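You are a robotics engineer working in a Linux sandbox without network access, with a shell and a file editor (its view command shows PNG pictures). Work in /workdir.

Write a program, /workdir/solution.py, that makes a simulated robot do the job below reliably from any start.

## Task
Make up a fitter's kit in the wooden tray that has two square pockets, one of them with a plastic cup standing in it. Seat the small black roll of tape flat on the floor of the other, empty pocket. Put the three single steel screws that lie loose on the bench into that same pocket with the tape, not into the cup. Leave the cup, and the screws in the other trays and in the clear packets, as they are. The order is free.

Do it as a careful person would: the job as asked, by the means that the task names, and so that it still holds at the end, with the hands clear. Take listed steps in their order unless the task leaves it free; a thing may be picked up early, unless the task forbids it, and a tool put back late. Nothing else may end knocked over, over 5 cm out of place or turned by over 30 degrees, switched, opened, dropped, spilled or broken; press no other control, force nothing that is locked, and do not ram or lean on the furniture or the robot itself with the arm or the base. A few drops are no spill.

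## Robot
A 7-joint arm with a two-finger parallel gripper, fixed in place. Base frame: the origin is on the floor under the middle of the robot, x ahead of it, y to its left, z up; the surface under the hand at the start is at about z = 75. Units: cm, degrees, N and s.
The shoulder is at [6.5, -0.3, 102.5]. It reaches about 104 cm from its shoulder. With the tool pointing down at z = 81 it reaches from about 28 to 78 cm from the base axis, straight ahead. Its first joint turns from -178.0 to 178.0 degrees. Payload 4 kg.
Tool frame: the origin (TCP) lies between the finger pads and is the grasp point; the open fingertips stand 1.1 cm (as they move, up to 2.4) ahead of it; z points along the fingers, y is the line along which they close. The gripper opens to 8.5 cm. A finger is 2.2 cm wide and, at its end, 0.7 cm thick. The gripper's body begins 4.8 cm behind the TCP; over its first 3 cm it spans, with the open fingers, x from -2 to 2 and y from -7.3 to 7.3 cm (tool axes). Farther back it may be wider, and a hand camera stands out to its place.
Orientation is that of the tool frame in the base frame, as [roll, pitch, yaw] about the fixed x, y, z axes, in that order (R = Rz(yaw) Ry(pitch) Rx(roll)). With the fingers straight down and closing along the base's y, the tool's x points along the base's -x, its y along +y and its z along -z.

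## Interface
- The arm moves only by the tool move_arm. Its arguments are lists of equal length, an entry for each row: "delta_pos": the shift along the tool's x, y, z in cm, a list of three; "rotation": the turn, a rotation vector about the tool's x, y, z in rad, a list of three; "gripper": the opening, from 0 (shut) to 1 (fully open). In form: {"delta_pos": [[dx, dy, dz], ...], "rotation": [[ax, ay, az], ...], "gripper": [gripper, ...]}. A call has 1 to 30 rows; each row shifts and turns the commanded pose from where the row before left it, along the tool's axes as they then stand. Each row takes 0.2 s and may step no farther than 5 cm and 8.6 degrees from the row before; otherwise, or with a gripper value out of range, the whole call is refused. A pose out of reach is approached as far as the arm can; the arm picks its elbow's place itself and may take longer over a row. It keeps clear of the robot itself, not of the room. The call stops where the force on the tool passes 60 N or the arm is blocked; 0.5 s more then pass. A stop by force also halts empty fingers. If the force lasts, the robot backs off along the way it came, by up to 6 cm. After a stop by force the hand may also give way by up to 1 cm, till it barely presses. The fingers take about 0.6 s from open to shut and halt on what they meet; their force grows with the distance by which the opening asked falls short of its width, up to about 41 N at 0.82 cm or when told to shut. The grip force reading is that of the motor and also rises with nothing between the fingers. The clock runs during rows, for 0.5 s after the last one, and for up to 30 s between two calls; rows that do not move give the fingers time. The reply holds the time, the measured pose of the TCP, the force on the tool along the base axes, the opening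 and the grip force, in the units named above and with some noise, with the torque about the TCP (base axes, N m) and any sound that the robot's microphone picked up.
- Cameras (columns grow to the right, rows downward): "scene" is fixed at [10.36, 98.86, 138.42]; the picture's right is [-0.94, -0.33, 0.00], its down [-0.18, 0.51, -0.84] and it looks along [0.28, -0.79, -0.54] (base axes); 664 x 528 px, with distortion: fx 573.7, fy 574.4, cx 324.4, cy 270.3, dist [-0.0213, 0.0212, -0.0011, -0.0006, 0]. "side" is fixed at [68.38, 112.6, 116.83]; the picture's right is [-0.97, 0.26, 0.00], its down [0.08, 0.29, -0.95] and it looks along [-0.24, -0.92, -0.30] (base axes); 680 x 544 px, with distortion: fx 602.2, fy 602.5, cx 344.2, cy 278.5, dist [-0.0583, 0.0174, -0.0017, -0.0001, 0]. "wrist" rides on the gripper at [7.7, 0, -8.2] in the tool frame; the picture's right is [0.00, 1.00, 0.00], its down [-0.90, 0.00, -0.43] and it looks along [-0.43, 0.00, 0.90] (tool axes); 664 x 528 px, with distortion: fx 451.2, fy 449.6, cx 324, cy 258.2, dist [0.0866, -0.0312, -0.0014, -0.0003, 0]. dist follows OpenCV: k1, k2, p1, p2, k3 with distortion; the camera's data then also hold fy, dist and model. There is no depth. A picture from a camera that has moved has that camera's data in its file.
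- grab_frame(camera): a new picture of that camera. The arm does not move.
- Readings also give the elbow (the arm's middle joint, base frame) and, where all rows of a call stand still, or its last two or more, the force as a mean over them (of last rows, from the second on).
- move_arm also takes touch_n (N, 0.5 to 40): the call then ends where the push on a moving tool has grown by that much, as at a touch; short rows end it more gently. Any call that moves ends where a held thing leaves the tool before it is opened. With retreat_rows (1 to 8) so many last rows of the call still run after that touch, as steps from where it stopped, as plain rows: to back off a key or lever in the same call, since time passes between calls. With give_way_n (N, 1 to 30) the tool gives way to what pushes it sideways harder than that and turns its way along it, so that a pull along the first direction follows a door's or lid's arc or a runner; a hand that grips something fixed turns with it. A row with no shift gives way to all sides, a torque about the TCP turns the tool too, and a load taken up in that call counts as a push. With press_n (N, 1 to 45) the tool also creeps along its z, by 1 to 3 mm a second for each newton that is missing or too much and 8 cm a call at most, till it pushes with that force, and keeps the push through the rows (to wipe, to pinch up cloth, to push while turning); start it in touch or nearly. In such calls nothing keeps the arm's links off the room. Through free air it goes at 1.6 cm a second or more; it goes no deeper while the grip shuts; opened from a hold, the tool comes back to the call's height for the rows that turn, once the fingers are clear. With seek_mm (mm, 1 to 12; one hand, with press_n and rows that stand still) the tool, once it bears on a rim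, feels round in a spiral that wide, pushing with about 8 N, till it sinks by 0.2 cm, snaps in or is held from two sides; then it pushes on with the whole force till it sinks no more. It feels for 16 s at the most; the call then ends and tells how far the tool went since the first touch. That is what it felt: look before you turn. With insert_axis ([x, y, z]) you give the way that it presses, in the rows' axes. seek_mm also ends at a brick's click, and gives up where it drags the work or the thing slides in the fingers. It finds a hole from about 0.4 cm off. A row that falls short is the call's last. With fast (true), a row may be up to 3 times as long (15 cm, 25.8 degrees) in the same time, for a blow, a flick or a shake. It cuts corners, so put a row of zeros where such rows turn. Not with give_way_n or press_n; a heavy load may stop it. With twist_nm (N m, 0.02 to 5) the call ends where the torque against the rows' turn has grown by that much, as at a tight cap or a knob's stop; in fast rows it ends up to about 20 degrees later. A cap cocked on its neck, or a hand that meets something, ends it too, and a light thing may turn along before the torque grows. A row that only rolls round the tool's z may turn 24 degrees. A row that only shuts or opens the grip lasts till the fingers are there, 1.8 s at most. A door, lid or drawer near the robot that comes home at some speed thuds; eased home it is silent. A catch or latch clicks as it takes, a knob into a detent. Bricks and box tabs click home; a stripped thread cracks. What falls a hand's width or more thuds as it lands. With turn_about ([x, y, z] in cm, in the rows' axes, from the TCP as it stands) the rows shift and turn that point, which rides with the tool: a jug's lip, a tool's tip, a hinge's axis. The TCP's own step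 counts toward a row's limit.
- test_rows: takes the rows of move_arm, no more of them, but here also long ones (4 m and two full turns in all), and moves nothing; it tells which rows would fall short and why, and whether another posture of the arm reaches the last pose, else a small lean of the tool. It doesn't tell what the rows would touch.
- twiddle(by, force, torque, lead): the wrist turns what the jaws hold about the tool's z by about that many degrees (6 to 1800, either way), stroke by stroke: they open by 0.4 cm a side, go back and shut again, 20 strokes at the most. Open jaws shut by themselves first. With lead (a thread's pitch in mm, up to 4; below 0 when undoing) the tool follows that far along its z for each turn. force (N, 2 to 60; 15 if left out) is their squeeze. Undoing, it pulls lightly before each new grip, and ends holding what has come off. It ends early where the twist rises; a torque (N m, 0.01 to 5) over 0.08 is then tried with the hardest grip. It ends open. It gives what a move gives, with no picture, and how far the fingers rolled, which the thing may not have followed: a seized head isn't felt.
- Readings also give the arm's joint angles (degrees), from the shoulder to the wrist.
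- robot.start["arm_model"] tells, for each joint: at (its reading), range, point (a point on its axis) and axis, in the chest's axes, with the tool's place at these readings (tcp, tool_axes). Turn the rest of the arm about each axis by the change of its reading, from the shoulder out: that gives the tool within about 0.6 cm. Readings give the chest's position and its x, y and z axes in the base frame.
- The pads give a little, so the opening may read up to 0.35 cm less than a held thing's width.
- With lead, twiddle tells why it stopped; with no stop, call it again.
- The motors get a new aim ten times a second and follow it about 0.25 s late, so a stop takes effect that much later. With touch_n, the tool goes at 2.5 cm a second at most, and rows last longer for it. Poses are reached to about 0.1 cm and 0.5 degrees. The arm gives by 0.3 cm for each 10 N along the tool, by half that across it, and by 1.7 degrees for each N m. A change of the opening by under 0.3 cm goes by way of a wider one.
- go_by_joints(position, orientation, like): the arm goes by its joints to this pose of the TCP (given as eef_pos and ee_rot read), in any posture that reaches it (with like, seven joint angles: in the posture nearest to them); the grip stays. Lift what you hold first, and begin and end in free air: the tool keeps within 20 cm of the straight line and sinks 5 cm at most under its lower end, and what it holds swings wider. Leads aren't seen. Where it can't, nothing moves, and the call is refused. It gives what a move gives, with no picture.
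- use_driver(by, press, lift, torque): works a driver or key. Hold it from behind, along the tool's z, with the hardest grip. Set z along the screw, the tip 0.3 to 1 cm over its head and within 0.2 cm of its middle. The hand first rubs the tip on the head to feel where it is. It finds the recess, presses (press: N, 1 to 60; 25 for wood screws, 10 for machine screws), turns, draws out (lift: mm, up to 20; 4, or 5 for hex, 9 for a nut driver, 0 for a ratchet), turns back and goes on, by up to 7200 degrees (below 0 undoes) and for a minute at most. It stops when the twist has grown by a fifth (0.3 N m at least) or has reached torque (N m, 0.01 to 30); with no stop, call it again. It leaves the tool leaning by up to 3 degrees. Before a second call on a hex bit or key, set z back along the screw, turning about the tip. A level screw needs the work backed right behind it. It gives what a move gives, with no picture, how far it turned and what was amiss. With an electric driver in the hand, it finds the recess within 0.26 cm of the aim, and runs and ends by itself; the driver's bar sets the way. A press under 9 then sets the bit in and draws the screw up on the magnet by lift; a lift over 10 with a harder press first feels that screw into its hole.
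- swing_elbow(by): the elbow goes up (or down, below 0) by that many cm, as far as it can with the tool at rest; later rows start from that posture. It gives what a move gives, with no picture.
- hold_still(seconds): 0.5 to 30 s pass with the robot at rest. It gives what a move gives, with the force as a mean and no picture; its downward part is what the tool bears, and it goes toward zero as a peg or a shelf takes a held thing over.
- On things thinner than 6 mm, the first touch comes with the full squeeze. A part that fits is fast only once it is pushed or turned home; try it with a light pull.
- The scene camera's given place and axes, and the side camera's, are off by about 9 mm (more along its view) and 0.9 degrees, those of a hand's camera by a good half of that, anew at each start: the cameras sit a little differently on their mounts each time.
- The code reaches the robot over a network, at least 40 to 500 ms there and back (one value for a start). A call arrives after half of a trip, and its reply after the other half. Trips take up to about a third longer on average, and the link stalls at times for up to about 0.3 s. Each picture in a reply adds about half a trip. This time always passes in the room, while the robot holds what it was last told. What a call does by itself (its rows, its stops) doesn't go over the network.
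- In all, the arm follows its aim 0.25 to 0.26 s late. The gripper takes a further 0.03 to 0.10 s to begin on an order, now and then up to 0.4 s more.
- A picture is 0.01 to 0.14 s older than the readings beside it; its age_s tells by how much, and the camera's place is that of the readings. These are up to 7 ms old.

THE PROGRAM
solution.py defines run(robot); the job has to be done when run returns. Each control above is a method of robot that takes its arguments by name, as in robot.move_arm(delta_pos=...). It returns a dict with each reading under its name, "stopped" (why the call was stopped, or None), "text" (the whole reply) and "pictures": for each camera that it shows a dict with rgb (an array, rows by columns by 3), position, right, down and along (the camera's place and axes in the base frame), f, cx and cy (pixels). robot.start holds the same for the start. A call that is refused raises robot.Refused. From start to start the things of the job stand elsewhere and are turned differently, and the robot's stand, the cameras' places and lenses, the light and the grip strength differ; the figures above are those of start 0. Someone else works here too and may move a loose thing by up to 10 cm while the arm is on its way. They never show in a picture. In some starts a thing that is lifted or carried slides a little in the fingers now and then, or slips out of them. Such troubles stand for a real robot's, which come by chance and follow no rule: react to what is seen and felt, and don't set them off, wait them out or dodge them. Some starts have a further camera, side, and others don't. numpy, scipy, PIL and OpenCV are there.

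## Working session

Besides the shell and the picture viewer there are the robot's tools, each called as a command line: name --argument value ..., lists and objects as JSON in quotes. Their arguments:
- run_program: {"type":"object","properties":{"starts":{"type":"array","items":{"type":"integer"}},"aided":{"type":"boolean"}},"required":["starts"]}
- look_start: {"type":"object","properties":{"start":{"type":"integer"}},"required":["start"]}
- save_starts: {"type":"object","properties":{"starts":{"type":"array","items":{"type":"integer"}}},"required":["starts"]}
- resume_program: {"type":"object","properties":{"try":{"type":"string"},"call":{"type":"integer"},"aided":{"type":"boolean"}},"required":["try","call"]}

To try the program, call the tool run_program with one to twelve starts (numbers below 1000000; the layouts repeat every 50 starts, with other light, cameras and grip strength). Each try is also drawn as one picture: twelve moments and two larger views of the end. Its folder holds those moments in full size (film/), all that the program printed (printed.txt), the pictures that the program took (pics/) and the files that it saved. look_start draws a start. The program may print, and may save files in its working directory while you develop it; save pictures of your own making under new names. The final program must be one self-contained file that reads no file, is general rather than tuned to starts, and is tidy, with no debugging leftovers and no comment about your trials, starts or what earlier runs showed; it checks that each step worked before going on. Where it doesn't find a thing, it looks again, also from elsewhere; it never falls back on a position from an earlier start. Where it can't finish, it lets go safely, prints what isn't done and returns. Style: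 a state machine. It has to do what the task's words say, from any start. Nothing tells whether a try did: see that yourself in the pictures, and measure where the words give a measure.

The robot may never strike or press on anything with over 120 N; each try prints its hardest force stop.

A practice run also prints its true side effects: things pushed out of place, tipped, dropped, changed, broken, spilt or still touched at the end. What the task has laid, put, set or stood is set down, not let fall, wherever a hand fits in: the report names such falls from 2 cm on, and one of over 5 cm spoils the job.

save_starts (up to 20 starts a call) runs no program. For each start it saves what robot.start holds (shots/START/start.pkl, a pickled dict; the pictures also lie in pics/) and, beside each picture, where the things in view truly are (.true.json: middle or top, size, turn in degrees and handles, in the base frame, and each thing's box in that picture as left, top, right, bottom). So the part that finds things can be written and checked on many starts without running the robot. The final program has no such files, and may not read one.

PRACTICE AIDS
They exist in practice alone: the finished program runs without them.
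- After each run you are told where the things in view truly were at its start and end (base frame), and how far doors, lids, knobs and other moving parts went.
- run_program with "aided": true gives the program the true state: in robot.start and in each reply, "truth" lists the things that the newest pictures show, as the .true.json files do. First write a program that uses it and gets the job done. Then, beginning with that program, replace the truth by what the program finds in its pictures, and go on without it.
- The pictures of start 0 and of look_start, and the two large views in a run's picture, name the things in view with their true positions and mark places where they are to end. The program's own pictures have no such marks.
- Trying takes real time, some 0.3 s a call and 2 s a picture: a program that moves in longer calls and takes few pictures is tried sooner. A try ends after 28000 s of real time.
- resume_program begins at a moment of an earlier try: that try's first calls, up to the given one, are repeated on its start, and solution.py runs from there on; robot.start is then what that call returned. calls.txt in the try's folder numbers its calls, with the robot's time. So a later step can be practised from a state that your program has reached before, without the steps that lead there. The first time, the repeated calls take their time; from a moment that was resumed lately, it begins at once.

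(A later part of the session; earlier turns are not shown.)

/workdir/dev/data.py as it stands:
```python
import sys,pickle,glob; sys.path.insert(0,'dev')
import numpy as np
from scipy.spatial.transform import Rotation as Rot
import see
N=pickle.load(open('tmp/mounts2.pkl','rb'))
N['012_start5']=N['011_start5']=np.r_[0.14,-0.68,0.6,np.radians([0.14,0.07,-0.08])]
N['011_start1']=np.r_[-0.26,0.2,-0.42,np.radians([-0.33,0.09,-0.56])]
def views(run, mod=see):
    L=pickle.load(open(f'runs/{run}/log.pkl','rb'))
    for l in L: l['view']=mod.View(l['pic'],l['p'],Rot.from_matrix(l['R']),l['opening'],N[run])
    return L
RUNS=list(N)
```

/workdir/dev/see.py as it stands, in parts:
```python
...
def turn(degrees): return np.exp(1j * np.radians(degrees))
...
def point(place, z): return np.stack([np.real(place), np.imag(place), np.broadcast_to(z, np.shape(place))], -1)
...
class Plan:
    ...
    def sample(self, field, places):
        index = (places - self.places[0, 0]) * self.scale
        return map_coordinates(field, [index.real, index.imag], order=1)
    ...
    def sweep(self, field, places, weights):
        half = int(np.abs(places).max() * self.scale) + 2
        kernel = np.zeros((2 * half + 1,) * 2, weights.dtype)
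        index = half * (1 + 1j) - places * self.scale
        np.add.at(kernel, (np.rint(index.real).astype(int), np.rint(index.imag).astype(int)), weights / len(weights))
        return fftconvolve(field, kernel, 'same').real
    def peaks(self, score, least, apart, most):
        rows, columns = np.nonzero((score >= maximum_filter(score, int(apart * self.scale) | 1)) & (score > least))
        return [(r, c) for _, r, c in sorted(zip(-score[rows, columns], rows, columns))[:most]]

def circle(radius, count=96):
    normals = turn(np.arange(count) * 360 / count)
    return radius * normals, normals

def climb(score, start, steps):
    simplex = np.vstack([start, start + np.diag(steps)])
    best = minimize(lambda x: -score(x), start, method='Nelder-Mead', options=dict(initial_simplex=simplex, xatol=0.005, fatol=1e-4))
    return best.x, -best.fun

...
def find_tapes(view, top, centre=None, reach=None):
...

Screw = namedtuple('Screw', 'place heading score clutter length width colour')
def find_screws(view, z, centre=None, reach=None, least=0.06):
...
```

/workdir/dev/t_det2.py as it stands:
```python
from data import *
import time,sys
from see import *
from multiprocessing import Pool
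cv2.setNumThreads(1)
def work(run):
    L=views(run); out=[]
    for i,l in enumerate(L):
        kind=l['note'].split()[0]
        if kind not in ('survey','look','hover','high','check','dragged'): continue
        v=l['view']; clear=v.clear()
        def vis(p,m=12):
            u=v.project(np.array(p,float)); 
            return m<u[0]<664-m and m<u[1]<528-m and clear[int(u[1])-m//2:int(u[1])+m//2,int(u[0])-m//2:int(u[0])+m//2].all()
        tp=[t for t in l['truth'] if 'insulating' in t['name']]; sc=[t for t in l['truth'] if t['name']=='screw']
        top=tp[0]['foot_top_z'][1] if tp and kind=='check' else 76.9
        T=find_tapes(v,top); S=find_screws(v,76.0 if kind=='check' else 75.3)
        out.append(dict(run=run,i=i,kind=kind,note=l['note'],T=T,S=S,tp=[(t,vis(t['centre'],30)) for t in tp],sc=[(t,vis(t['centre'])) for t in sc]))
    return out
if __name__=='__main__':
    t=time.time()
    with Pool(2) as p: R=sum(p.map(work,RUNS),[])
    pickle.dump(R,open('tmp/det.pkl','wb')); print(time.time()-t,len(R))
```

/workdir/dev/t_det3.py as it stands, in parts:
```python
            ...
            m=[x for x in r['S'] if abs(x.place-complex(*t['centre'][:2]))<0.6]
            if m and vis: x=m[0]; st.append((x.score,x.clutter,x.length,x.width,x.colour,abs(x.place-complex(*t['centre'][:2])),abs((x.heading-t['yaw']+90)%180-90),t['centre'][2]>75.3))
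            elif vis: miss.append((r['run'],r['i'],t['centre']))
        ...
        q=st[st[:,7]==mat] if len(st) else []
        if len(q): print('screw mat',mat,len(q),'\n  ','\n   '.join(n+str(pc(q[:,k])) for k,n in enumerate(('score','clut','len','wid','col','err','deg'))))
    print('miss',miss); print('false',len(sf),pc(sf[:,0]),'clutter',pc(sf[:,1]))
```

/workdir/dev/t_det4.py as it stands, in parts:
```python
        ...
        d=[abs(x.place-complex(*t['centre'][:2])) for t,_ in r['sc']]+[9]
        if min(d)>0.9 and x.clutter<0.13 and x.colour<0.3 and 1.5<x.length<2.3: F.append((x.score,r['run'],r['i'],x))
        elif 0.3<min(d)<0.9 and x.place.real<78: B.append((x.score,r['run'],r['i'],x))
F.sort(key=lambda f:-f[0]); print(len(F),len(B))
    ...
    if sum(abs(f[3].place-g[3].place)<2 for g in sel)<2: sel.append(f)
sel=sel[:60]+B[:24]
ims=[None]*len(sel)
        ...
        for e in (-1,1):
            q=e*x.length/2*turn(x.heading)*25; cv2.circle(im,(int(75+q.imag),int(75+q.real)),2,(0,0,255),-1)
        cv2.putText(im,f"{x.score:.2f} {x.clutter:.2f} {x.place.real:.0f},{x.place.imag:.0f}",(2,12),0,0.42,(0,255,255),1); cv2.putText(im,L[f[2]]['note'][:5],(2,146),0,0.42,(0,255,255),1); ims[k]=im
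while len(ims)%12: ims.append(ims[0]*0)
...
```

View /workdir/tmp/a.png

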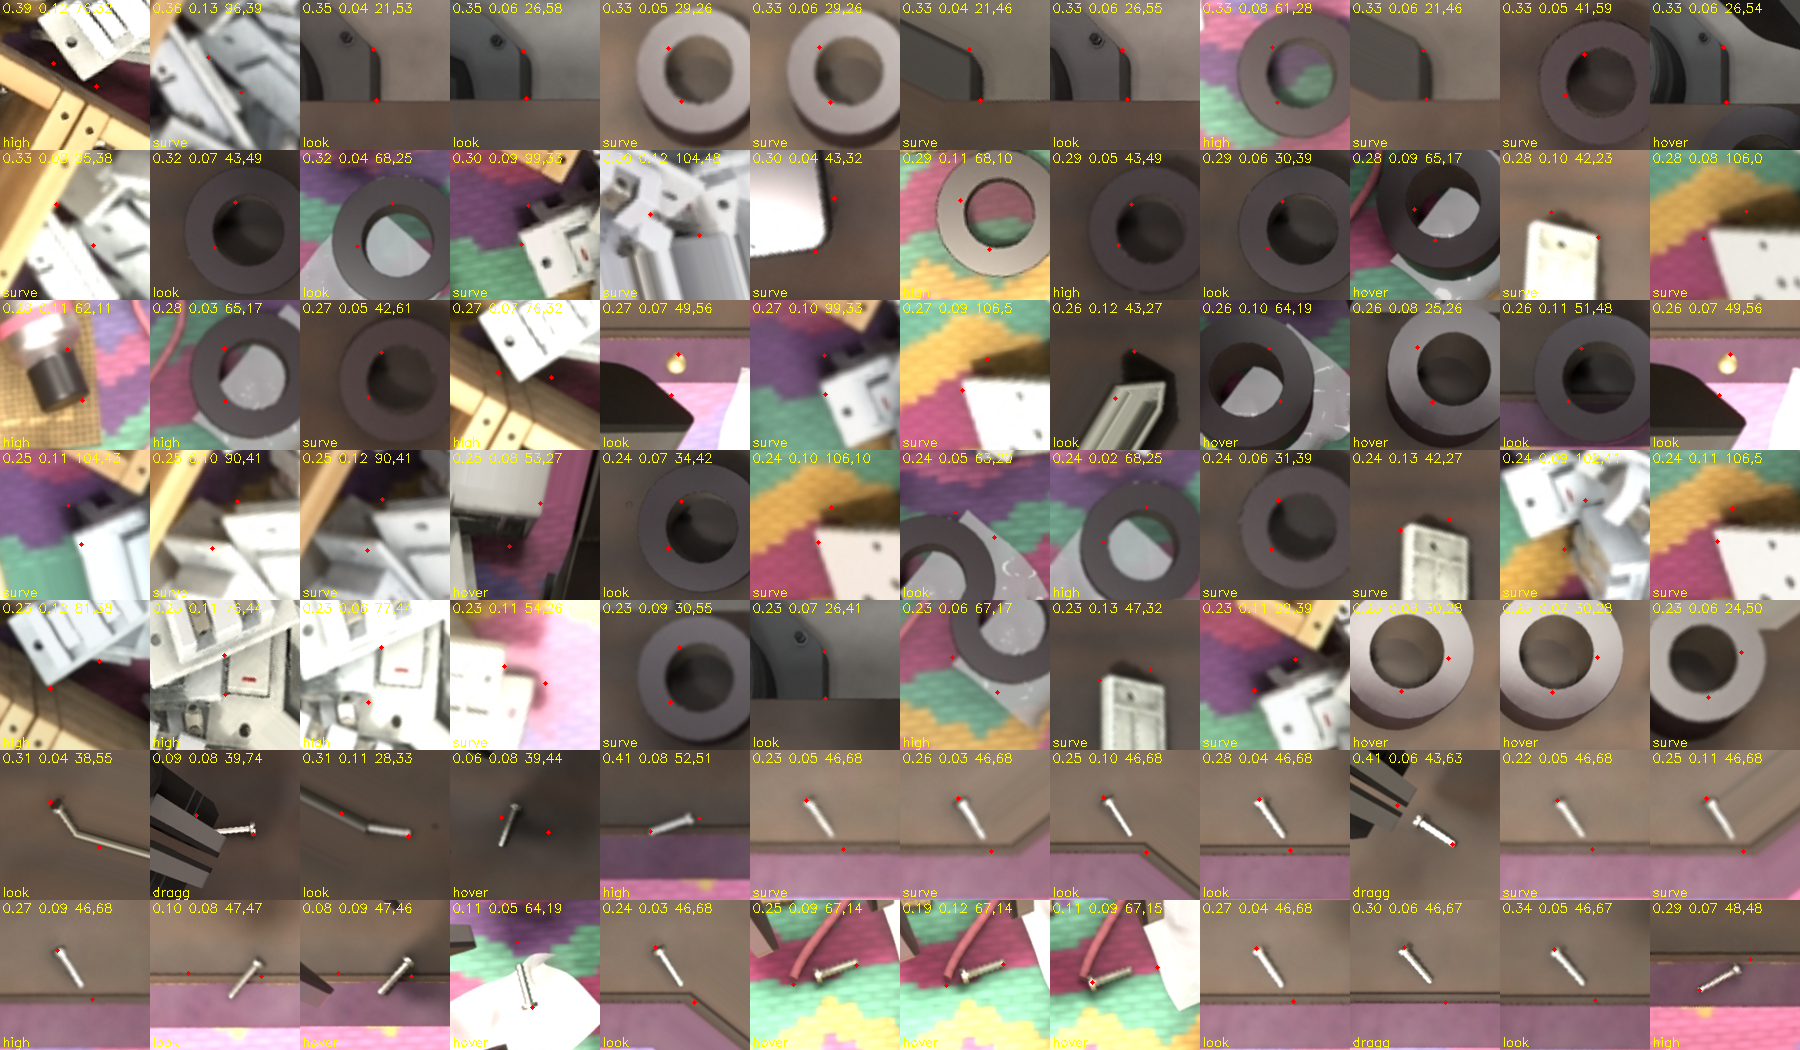

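```bash
cd /workdir && python3 - <<'E'
s=open('dev/see.py').read()
a=s.index("Screw = namedtuple")
s=s[:a]+'''Screw = namedtuple('Screw', 'place heading score clutter rough colour bright')
def steel_map(plan):
    soft = cv2.GaussianBlur(plan.rgb, (0, 0), 0.5)
    here, ground = (np.log(image + np.float32(20)) for image in (soft, cv2.medianBlur(soft, 19)))
    whiter = here.min(2) - ground.min(2)
    greyer = np.ptp(ground, axis=2) - np.ptp(here, axis=2)
    darker = ground.max(2) - here.max(2)
    steel = np.maximum(np.maximum(whiter, 1.2 * greyer * np.clip(2 - darker / 0.5, 0, 1)), 0)
    return steel / (steel + 0.5), np.abs(here - ground).mean(2)

BAR = np.array([-0.58, 0, 0.58])
AROUND = np.r_[BAR + 0.6j, BAR - 0.6j, -1.4, 1.4]
def find_screws(view, z, centre=None, reach=None, least=0.06):
    plan = Plan(view, z, 14, centre, reach)
    steel, odd = steel_map(plan)
    piece = (np.linspace(-0.27, 0.27, 7)[:, None] + np.array([-0.07j, 0, 0.07j])).ravel()
    headings = np.arange(0, 180, 12); scores = []
    for h in headings:
        kernel = np.zeros((11, 11), np.float32)
        index = 5 + 5j + piece * turn(h) * plan.scale
        np.add.at(kernel, (np.rint(index.real).astype(int), np.rint(index.imag).astype(int)), 1 / len(piece))
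        mean = cv2.filter2D(steel, -1, kernel)
        shifted = lambda offsets: np.array([np.roll(mean, (-round(d.real), -round(d.imag)), (0, 1)) for d in offsets * turn(h) * plan.scale])
        bar = shifted(BAR)
        scores.append((bar.min(0) + bar.mean(0)) / 2 - shifted(AROUND).max(0))
    scores = np.array(scores) * (cv2.erode(plan.seen.astype(np.uint8), np.ones((15, 15), np.uint8)) > 0)
    found = []
    body = (BAR[:, None] + piece).ravel()
    halo = np.r_[body + 0.45j, body - 0.45j, np.tile(np.r_[piece / 2 - 1.12, piece / 2 + 1.12], 2)]
    smooth = cv2.GaussianBlur(steel, (0, 0), 0.8)
    for at in plan.peaks(scores.max(0), least, 1.5, 30):
        k = scores[:, at[0], at[1]].argmax()
        read = lambda field, x, spots: plan.sample(field, complex(*x[:2]) + spots * turn(x[2]))
        x, _ = climb(lambda x: read(smooth, x, body).mean() - read(smooth, x, halo).mean(), np.r_[point(plan.places[at], 0)[:2], headings[k]], (0.1, 0.1, 5))
        rgb = np.array([read(plan.rgb[..., c].astype(float), x, body).mean() for c in range(3)])
        ring = np.concatenate([circle(r, 48)[0] for r in (1.3, 1.6, 1.9)])
        found.append(Screw(complex(*x[:2]), x[2], scores[k][at], read(steel, x, AROUND[:, None] + piece).mean(1).max(), read(odd, x, ring).mean(), 1 - rgb.min() / max(rgb.max(), 1), rgb.max()))
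    return found
'''
open('dev/see.py','w').write(s)
s=open('dev/t_det2.py').read()
s=s.replace("T=find_tapes(v,top); S=","T=[]; S=").replace("def vis(p,m=12)","def vis(p,m=24)")
open('dev/t_det2.py','w').write(s)
s=open('dev/t_det3.py').read()
s=s.replace("x.length,x.width","x.rough,x.bright").replace("'len','wid'","'rough','bright'").replace("print('miss',miss)","print('miss',[(m[0][:3]+m[0][9:],m[1]) for m in miss])")
open('dev/t_det3.py','w').write(s)
s=open('dev/t_det4.py').read()
s=s.replace(" and x.clutter<0.13 and x.colour<0.3 and 1.5<x.length<2.3"," and x.colour<0.33").replace("x.length/2","0.9").replace("{x.clutter:.2f}","{x.rough:.2f}").replace("0.3<min(d)","0.25<min(d)")
open('dev/t_det4.py','w').write(s)
E
OMP_NUM_THREADS=1 OPENBLAS_NUM_THREADS=1 python3 dev/t_det2.py && python3 dev/t_det3.py && python3 dev/t_det4.py
```

```text
74.54072380065918 387
== survey
screw mat 0 90 
   score[0.24 0.37 0.5  0.57 0.59]
   clut[0.01 0.02 0.04 0.07 0.11]
   rough[0.01 0.01 0.01 0.01 0.06]
   bright[112.02 127.56 177.63 233.9  243.85]
   col[0.01 0.02 0.08 0.17 0.21]
   err[0.02 0.03 0.09 0.16 0.2 ]
   deg[0.   0.12 1.18 3.24 4.8 ]
miss [('0113', 2)]
false 1587 [0.08 0.1  0.22 0.36 0.48] clutter [0.   0.02 0.09 0.26 0.48]
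== high
screw mat 0 12 
   score[0.41 0.43 0.51 0.6  0.6 ]
   clut[0.02 0.02 0.03 0.07 0.07]
   rough[0.01 0.01 0.01 0.03 0.03]
   bright[128.98 135.04 169.85 213.44 219.68]
   col[0.03 0.03 0.06 0.1  0.1 ]
   err[0.04 0.05 0.09 0.16 0.16]
   deg[0.03 0.12 0.97 3.12 3.33]
screw mat 1 11 
   score[0.25 0.25 0.34 0.45 0.46]
   clut[0.02 0.03 0.06 0.12 0.13]
   rough[0.02 0.02 0.03 0.04 0.04]
   bright[129.22 148.76 200.27 221.15 224.45]
   col[0.06 0.07 0.11 0.15 0.15]
   err[0.05 0.06 0.08 0.16 0.16]
   deg[0.05 0.06 0.39 0.82 1.03]
miss [('0125', 43), ('0125', 59), ('01211', 27), ('01211', 39), ('01211', 43), ('01211', 77), ('01213', 36), ('01213', 49), ('01216', 53), ('01216', 75)]
false 932 [0.08 0.14 0.25 0.38 0.46] clutter [0.01 0.03 0.13 0.33 0.55]
== look
screw mat 0 108 
   score[0.25 0.35 0.49 0.59 0.62]
   clut[0.01 0.02 0.04 0.07 0.09]
   rough[0.01 0.01 0.01 0.04 0.04]
   bright[113.82 129.42 188.78 239.51 244.58]
   col[0.01 0.01 0.06 0.17 0.21]
   err[0.   0.02 0.07 0.14 0.23]
   deg[0.   0.06 0.65 2.56 3.65]
screw mat 1 21 
   score[0.09 0.12 0.27 0.45 0.46]
   clut[0.03 0.03 0.05 0.11 0.12]
   rough[0.02 0.02 0.03 0.04 0.04]
   bright[126.59 161.64 202.59 248.08 249.3 ]
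   col[0.03 0.04 0.07 0.16 0.19]
   err[0.02 0.02 0.09 0.17 0.43]
   deg[ 0.07  0.35  1.04  2.52 25.19]
miss [('0125', 60), ('0125', 63), ('01211', 28), ('01211', 31), ('01211', 84), ('01213', 37), ('01216', 57), ('01216', 60), ('01216', 63)]
false 1922 [0.06 0.06 0.16 0.34 0.49] clutter [0.01 0.02 0.08 0.26 0.59]
== hover
screw mat 0 62 
   score[0.21 0.27 0.48 0.56 0.6 ]
   clut[0.02 0.02 0.04 0.08 0.1 ]
   rough[0.01 0.01 0.01 0.02 0.02]
   bright[ 90.15 113.35 172.32 230.39 246.19]
   col[0.01 0.01 0.09 0.19 0.2 ]
   err[0.02 0.03 0.07 0.14 0.22]
   deg[0.11 0.15 3.04 4.23 5.1 ]
screw mat 1 22 
   score[0.14 0.16 0.34 0.5  0.53]
   clut[0.01 0.02 0.05 0.21 0.21]
   rough[0.03 0.03 0.04 0.08 0.08]
   bright[100.71 109.87 163.49 230.56 235.64]
   col[0.04 0.05 0.12 0.21 0.23]
   err[0.04 0.04 0.1  0.19 0.45]
   deg[ 0.95  1.12  3.11  4.45 34.26]
miss [('0125', 61), ('0125', 64), ('01211', 29), ('01211', 32), ('01213', 38), ('01216', 58), ('01216', 61), ('01216', 64)]
false 1206 [0.06 0.06 0.1  0.28 0.51] clutter [0.   0.02 0.07 0.23 0.44]
== dragged
screw mat 0 7 
   score[0.38 0.39 0.48 0.54 0.55]
   clut[0.03 0.03 0.05 0.06 0.06]
   rough[0.01 0.01 0.03 0.04 0.05]
   bright[220.1  220.43 232.71 239.22 240.71]
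   col[0.01 0.02 0.04 0.05 0.05]
   err[0.   0.01 0.05 0.09 0.09]
   deg[0.04 0.04 0.3  0.47 0.49]
miss []
false 52 [0.06 0.06 0.09 0.14 0.17] clutter [0.02 0.02 0.04 0.08 0.09]
== check
miss []
false 1625 [0.13 0.15 0.22 0.39 0.49] clutter [0.01 0.04 0.18 0.46 0.61]
4924 10
```

View /workdir/tmp/a.png

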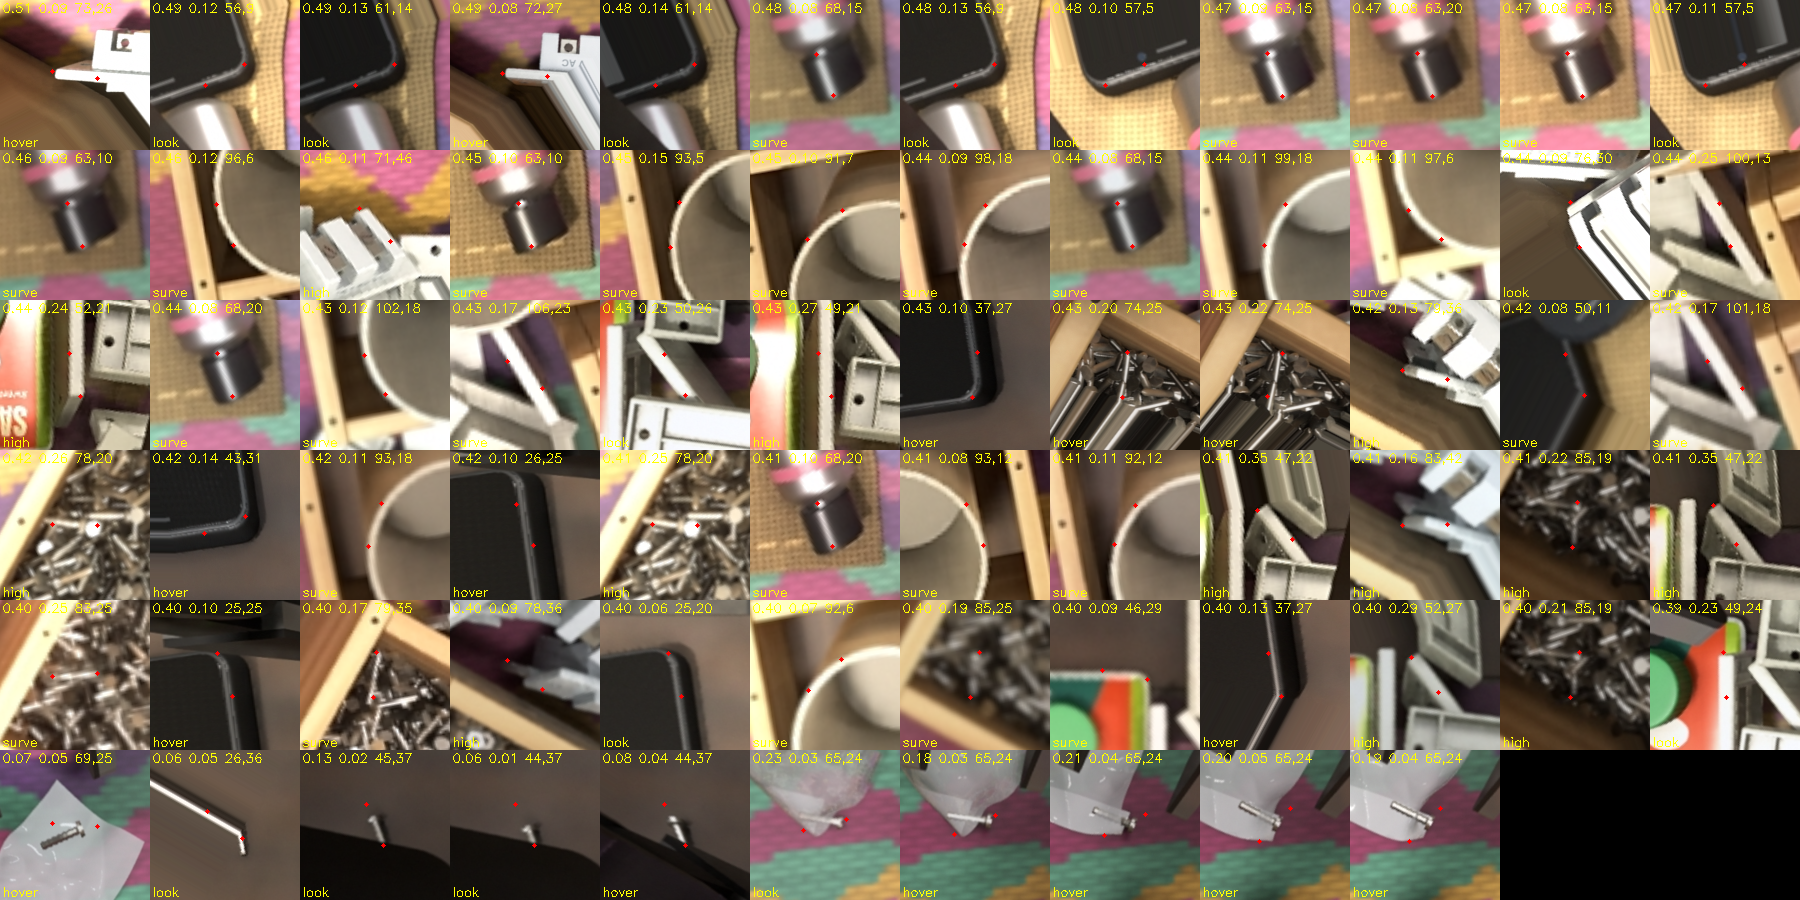

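```bash
cd /workdir && python3 - <<'E'
s=open('dev/see.py').read()
s=s.replace("""    scores = np.array(scores) * (cv2.erode(plan.seen.astype(np.uint8), np.ones((15, 15), np.uint8)) > 0)
""","""    rough = plan.sweep(odd, np.concatenate([circle(r)[0] for r in (1.3, 1.6, 1.9)]), np.ones(288))
    scores = (np.array(scores) - 3 * rough) * (cv2.erode(plan.seen.astype(np.uint8), np.ones((15, 15), np.uint8)) > 0)
""").replace("least=0.06","least=0.02")
open('dev/see.py','w').write(s)
E
cat > dev/t_det5.py <<'E'
from data import *
from see import *
R=pickle.load(open('tmp/det.pkl','rb'))
for kinds in (('survey','high'),('look','dragged'),('hover',)):
    T=[[],[]];F=[]
    for r in R:
        if r['kind'] not in kinds: continue
        for t,vis in r['sc']:
            if t['centre'][0]>78 or not vis: continue
            m=[x.score for x in r['S'] if abs(x.place-complex(*t['centre'][:2]))<0.6]
            T[t['centre'][2]>75.3].append(m[0] if m else 0)
        F+=[x.score for x in r['S'] if not any(abs(x.place-complex(*t['centre'][:2]))<1.2 for t,_ in r['sc'])]
    print(kinds,sum(r['kind'] in kinds for r in R)); print(' bench',np.sort(T[0])[:10].round(2)); print(' mat',np.sort(T[1]).round(2)); print(' false over',{q:int((np.array(F)>q).sum()) for q in (0.05,0.1,0.15,0.2,0.25,0.3)})
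E
OMP_NUM_THREADS=1 OPENBLAS_NUM_THREADS=1 python3 dev/t_det2.py && python3 dev/t_det5.py && sed -i 's/sel=sel\[:60\]+B\[:24\]/sel=sel[:48]/' dev/t_det4.py && python3 dev/t_det4.py
```

```text
68.5998067855835 387
('survey', 'high') 88
 bench [0.08 0.21 0.27 0.3  0.3  0.31 0.31 0.33 0.33 0.34]
 mat [0.   0.   0.   0.08 0.08 0.1  0.1  0.1  0.11 0.12 0.17 0.17 0.18 0.2
 0.21 0.25 0.26 0.27 0.28 0.34 0.37]
 false over {0.05: 1122, 0.1: 358, 0.15: 105, 0.2: 33, 0.25: 13, 0.3: 7}
('look', 'dragged') 143
 bench [0.22 0.24 0.27 0.29 0.29 0.29 0.29 0.31 0.32 0.32]
 mat [0.   0.   0.   0.   0.   0.   0.   0.   0.02 0.04 0.05 0.06 0.06 0.08
 0.08 0.11 0.13 0.13 0.14 0.16 0.2  0.22 0.22 0.24 0.25 0.25 0.28 0.29
 0.34 0.36]
 false over {0.05: 366, 0.1: 100, 0.15: 30, 0.2: 8, 0.25: 0, 0.3: 0}
('hover',) 101
 bench [0.17 0.19 0.21 0.22 0.22 0.23 0.24 0.26 0.26 0.27]
 mat [0.   0.   0.   0.   0.   0.   0.   0.   0.   0.   0.03 0.03 0.07 0.07
 0.07 0.08 0.13 0.16 0.18 0.21 0.21 0.24 0.25 0.25 0.26 0.28 0.32 0.36
 0.39 0.42]
 false over {0.05: 103, 0.1: 38, 0.15: 13, 0.2: 3, 0.25: 1, 0.3: 0}
2352 10
```

View /workdir/tmp/a.png

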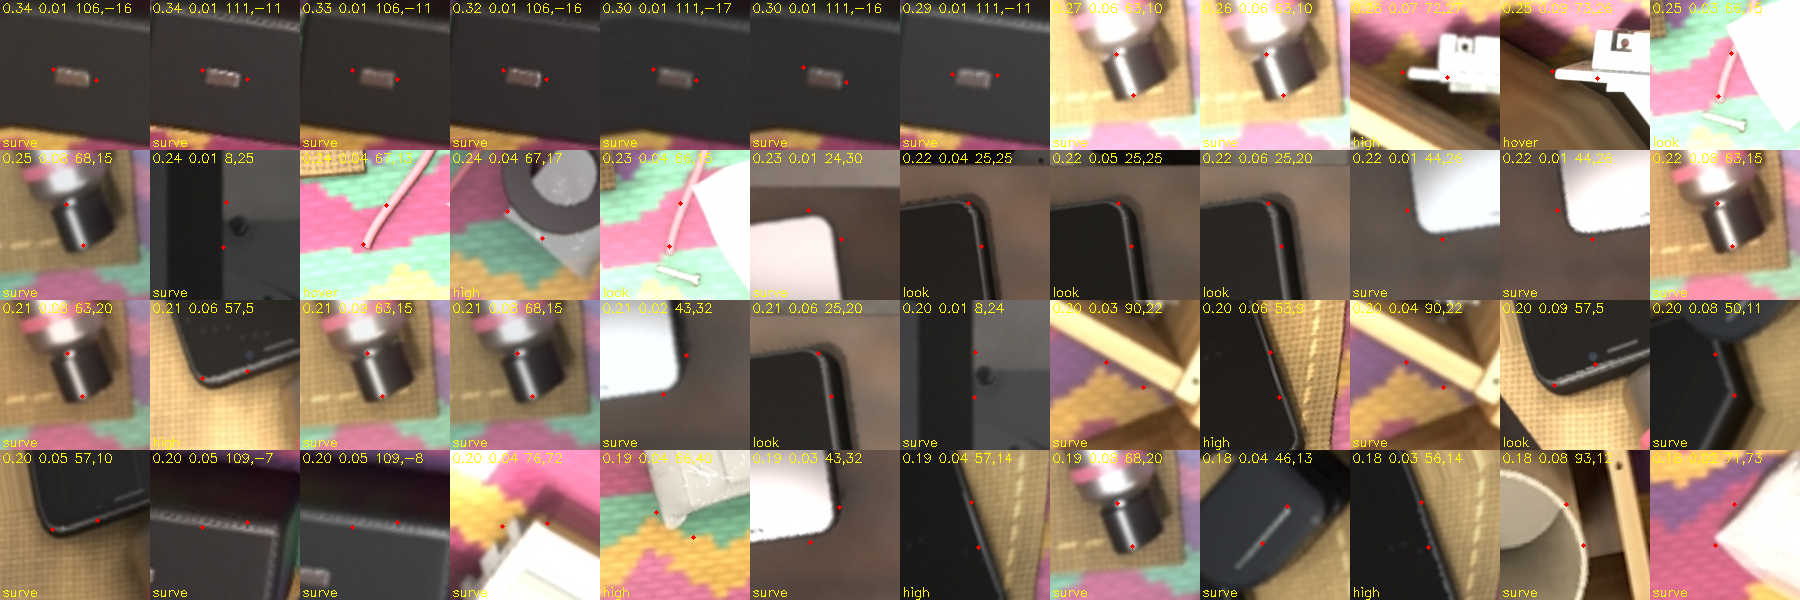

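```bash
cd /workdir && python3 - <<'E'
import re
def brief(run,a,b):
    L=open(f'runs/{run}/trace.txt').read().split('\n')
    for i,l in enumerate(L):
        if a<=i<b:
            if l.startswith('  shot'): print(i,l[:13],re.findall(r"'(black)', (\[[^\]]*\], [-0-9.]+, \d+)",l))
            elif not l.startswith(('look','hover')): print(i,re.sub(r" j \[[^\]]*\]| rot [0-9.]+","",l)[:150])
brief('012_start16',14,92)
E
```

```text
15   shot look b [('black', '[25.2, 27.3, 75.9], -27.0, 0')]
17   shot hover  [('black', '[25.2, 27.3, 75.9], -27.0, 0')]
18 down t 32.4 tip [25.44 27.16 76.63] err [-0.15  0.05  0.09] F [-0.2, 0.1, -0.2] open 6.81 0.1 []
19 shut t 33.8 tip [25.5  27.13 76.18] err [ 0.   -0.01  0.01] F [-0.6, 0.0, -0.7] open 4.68 15.5 []
20 lift t 34.8 tip [25.51 27.23 78.72] err [0.01 0.1  0.04] F [-0.6, 0.3, -0.6] open 4.68 15.8 []
21   shot held b [('black', '[25.2, 27.4, 78.5], -26.0, 0')]
22 up t 36.2 tip [25.41 27.22 82.88] err [-0.09  0.    0.08] F [0.3, -1.0, 0.0] open 4.68 15.5 []
23 out t 38.9 tip [42.56 51.11 82.6 ] err [ 0.01 -0.15 -0.2 ] F [0.0, -0.1, -0.7] open 4.68 14.3 []
24  t 39.7 tip [43.64 50.59 83.05] err [0.12 0.03 0.25] F [-0.4, 0.2, -0.3] open 4.68 14.5 []
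25 letgo t 41.3 tip [49.19 45.59 82.87] err [-0.2  -0.01 -0.05] F [-0.6, -0.6, 0.8] open 5.38 0.0 []
26  t 44.3 tip [45.04 47.14 99.01] err [-0.1  -0.19  0.01] F [0.0, 0.1, 0.1] open 8.51 0.0 []
27   shot high b [('black', '[43.4, 50.2, 75.9], 53.0, 0')]
28 FELL bla [-2.7  1.7  0.5] 0
30   shot look b [('black', '[43.4, 50.2, 75.9], 53.0, 0')]
32   shot hover  [('black', '[43.4, 50.2, 75.9], 53.0, 0')]
33 down t 49.5 tip [43.76 50.52 76.8 ] err [ 0.11 -0.04  0.25] F [-0.2, 0.8, -1.0] open 6.84 0.0 []
34 shut t 50.9 tip [43.79 50.54 76.31] err [-0.01 -0.03 -0.02] F [0.1, 0.1, -0.4] open 4.69 15.5 []
35 lift t 51.9 tip [43.77 50.53 78.83] err [-0.03 -0.01  0.02] F [0.8, -0.4, 0.4] open 4.69 15.8 []
36   shot held b [('black', '[43.5, 50.1, 78.4], 54.0, 0')]
37 up t 53.7 tip [43.71 50.55 82.69] err [-0.06  0.01 -0.04] F [0.4, -0.2, 0.2] open 4.2 0.0 []
38 out t 54.5 tip [43.71 50.54 82.68] err [ 0.07  0.06 -0.05] F [0.0, 0.6, -0.3] open 4.2 0.2 ['stopped in row 1: the held thing left the tool; the comma
39   shot over b [('black', '[43.2, 50.0, 75.9], 53.0, 0')]
40   shot drop b [('black', '[43.2, 50.0, 75.9], 53.0, 0')]
41 DROPPED black insulating tape [43.7 50.5 82.7] [43.2, 50.0, 75.9]
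42  t 57.6 tip [42.51 48.95 89.36] err [-0.    0.01 -0.32] F [-0.3, 0.9, -0.9] open 4.2 0.0 []
44   shot look b [('black', '[43.2, 50.0, 75.9], 53.0, 0')]
46   shot hover  [('black', '[43.2, 50.0, 75.9], 53.0, 0')]
47 down t 63.5 tip [43.55 50.56 76.49] err [ 0.09  0.21 -0.06] F [-0.4, -1.0, -0.6] open 6.84 0.0 []
48 shut t 64.9 tip [43.6  50.6  76.01] err [ 0.   -0.02 -0.01] F [-0.3, 0.4, 0.9] open 4.69 15.7 []
49 lift t 66.9 tip [43.54 50.6  78.54] err [-0.06 -0.01  0.11] F [-0.3, -0.1, -0.4] open 4.16 0.0 ['stopped in row 2: the held thing left the tool; the c
50   shot held b [('black', '[43.3, 50.4, 75.9], 59.0, 0')]
51 MISSED black insulating tape [43.2 50.  75.9] [43.3, 50.4, 75.9]
52  t 68.1 tip [42.51 49.14 85.48] err [ 0.15  0.15 -0.06] F [-0.6, -0.1, 0.0] open 4.16 0.0 []
54   shot look b [('black', '[43.3, 50.4, 75.9], 59.0, 0')]
56   shot hover  [('black', '[43.3, 50.4, 75.9], 59.0, 0')]
57 down t 73.4 tip [43.74 50.89 76.57] err [0.18 0.14 0.03] F [0.4, 0.2, 0.3] open 6.78 0.1 []
58 shut t 74.8 tip [43.77 50.95 76.14] err [0.   0.01 0.03] F [-0.1, -0.2, 0.2] open 4.73 18.8 []
59 lift t 75.8 tip [43.6  50.95 78.55] err [-0.17  0.   -0.09] F [0.8, -0.4, -0.2] open 4.73 19.1 []
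60   shot held b [('black', '[43.2, 50.4, 78.3], 59.0, 0')]
61 up t 77.0 tip [43.91 50.83 82.94] err [ 0.3  -0.12  0.14] F [-0.2, 0.0, 0.7] open 4.73 19.2 []
62 out t 77.8 tip [43.59 50.61 82.81] err [-0.03  0.14  0.01] F [-0.5, -0.3, 0.0] open 4.73 18.8 []
63  t 80.8 tip [65.59 18.68 82.96] err [-0.41 -0.4   0.15] F [-0.1, -0.7, 0.1] open 4.73 18.6 []
64 letgo t 82.0 tip [67.77 11.81 82.98] err [-0.09  0.2   0.03] F [-0.3, -0.1, -0.5] open 5.49 0.0 []
65  t 85.8 tip [65.31 15.42 98.79] err [-0.12 -0.11 -0.21] F [0.6, 0.8, 0.4] open 8.49 0.1 []
66   shot high b [('black', '[65.1, 18.1, 76.1], 14.0, 0')]
67 FELL bla [-1.8  2.2  0.7] 0
69   shot look b [('black', '[65.1, 18.1, 76.1], 14.0, 0')]
71   shot hover  [('black', '[65.1, 18.1, 76.1], 14.0, 0')]
72 down t 91.8 tip [65.45 18.44 76.95] err [-0.06  0.21  0.2 ] F [0.6, -0.4, 0.3] open 6.84 0.1 []
73 shut t 93.9 tip [65.51 18.45 76.49] err [ 0.   -0.01  0.01] F [0.6, -0.5, -0.2] open 4.68 15.4 []
74 lift t 94.9 tip [65.43 18.43 78.91] err [-0.08 -0.02 -0.08] F [-0.1, 0.0, -0.8] open 4.68 15.2 []
75   shot held b [('black', '[65.0, 18.3, 78.6], 16.0, 0')]
76 up t 96.0 tip [65.54 18.6  82.63] err [ 0.11  0.17 -0.17] F [0.0, 1.1, -0.3] open 4.68 15.1 []
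77 out t 96.8 tip [66.04 18.69 82.85] err [-0.04 -0.08  0.05] F [0.2, -0.3, -0.2] open 4.68 15.6 []
78 carry t 98.4 tip [68.33  7.27 82.87] err [-12.4   -0.28   0.16] F [-0.4, -1.9, -0.2] open 4.11 0.0 ['stopped in row 5: the held thing left the tool; t
79   shot over b [('black', '[67.4, 9.2, 76.1], 13.0, 0')]
80   shot drop b [('black', '[67.4, 9.2, 76.1], 13.0, 0')]
81 DROPPED black insulating tape [68.3  7.3 82.9] [67.4, 9.2, 76.1]
82  t 101.3 tip [66.18  7.38 89.71] err [-0.16  0.33 -0.16] F [-0.2, 0.7, -0.4] open 4.11 0.0 []
84   shot look b [('black', '[67.4, 9.2, 76.1], 13.0, 0')]
86   shot hover  [('black', '[67.4, 9.2, 76.1], 13.0, 0')]
87 down t 107.5 tip [67.88  9.35 76.95] err [0.05 0.08 0.19] F [-0.3, -0.6, 0.2] open 6.85 0.1 []
88 shut t 108.9 tip [67.94  9.36 76.48] err [0. 0. 0.] F [-0.3, 0.3, 0.3] open 4.78 18.6 []
89 lift t 110.0 tip [67.81  9.47 78.96] err [-0.13  0.11 -0.02] F [-0.2, 0.0, -0.5] open 4.78 18.0 []
90   shot held b [('black', '[67.3, 9.4, 78.6], 13.0, 0')]
91 up t 111.0 tip [67.83  9.39 82.83] err [ 0.02 -0.08  0.03] F [0.8, 1.0, -2.0] open 4.78 18.8 []
```

```bash
cd /workdir && python3 - <<'E'
import json,glob,numpy as np
for s in range(20):
    seen={}
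    for f in glob.glob(f'shots/{s}/pics/*.true.json'):
        d=json.load(open(f)); d=d if isinstance(d,list) else d.get('things',d)
        for t in d:
            if t['name'] in('screw','black insulating tape','divided wooden tray near part'): seen[(t['name'][:5],tuple(t.get('centre',t.get('top'))[:2]))]=1
    pk=[k[1] for k in seen if k[0]=='divid']; ox=pk[0][0]-81.5 if pk else 0; oy=pk[0][1]-12.7 if pk else 0
    print(s,round(ox),round(oy),' '.join(f"{k[0][0]}({k[1][0]-ox:.0f},{k[1][1]-oy:.0f} r{np.hypot(k[1][0]-6,k[1][1]):.0f})" for k in sorted(seen) if k[0]!='divid'))
E
```

```text
0 0 0 b(24,48 r52) s(26,34 r39) s(33,55 r61) s(38,55 r63)
1 0 0 b(39,55 r64) s(25,31 r36) s(28,35 r41) s(33,53 r59)
2 0 0 b(41,60 r70) s(41,66 r75) s(43,78 r86) s(43,54 r65)
3 0 0 b(34,43 r52) s(38,74 r80) s(46,41 r57) s(49,65 r78)
4 0 0 b(30,47 r53) s(28,33 r40) s(37,31 r44) s(45,47 r61)
5 0 0 b(30,56 r61) s(34,70 r75) s(39,43 r54) s(50,62 r76)
6 0 5 b(29,51 r60) s(35,31 r46) s(38,33 r50) s(39,49 r63)
7 0 0 b(31,40 r47) s(38,50 r60) s(40,56 r65) s(44,33 r51)
8 0 0 b(42,62 r71) s(28,62 r66) s(32,70 r75) s(43,51 r63)
9 0 0 b(37,50 r59) s(23,32 r37) s(37,56 r64) s(40,60 r69)
10 0 0 b(35,32 r43) s(29,40 r46) s(35,51 r59) s(45,48 r62)
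11 0 0 b(29,27 r36) s(26,33 r39) s(45,54 r67) s(46,67 r78)
12 0 0 b(43,34 r50) s(30,57 r62) s(31,49 r55) s(43,64 r74)
13 0 0 b(34,49 r57) s(26,36 r42) s(28,47 r52) s(30,37 r44)
14 5 -5 b(45,45 r59) s(25,52 r53) s(38,59 r65) s(45,54 r65)
15 0 0 b(31,55 r61) s(26,61 r64) s(35,32 r43) s(37,49 r58)
16 0 -5 b(25,32 r33) s(37,51 r55) s(39,44 r51) s(45,42 r54)
17 0 0 b(24,50 r53) s(39,33 r47) s(40,69 r77)
18 0 0 b(30,59 r64) s(32,35 r44) s(36,53 r61) s(37,66 r73)
19 0 0 b(32,55 r61) s(36,31 r44) s(44,45 r59) s(46,57 r69)
```

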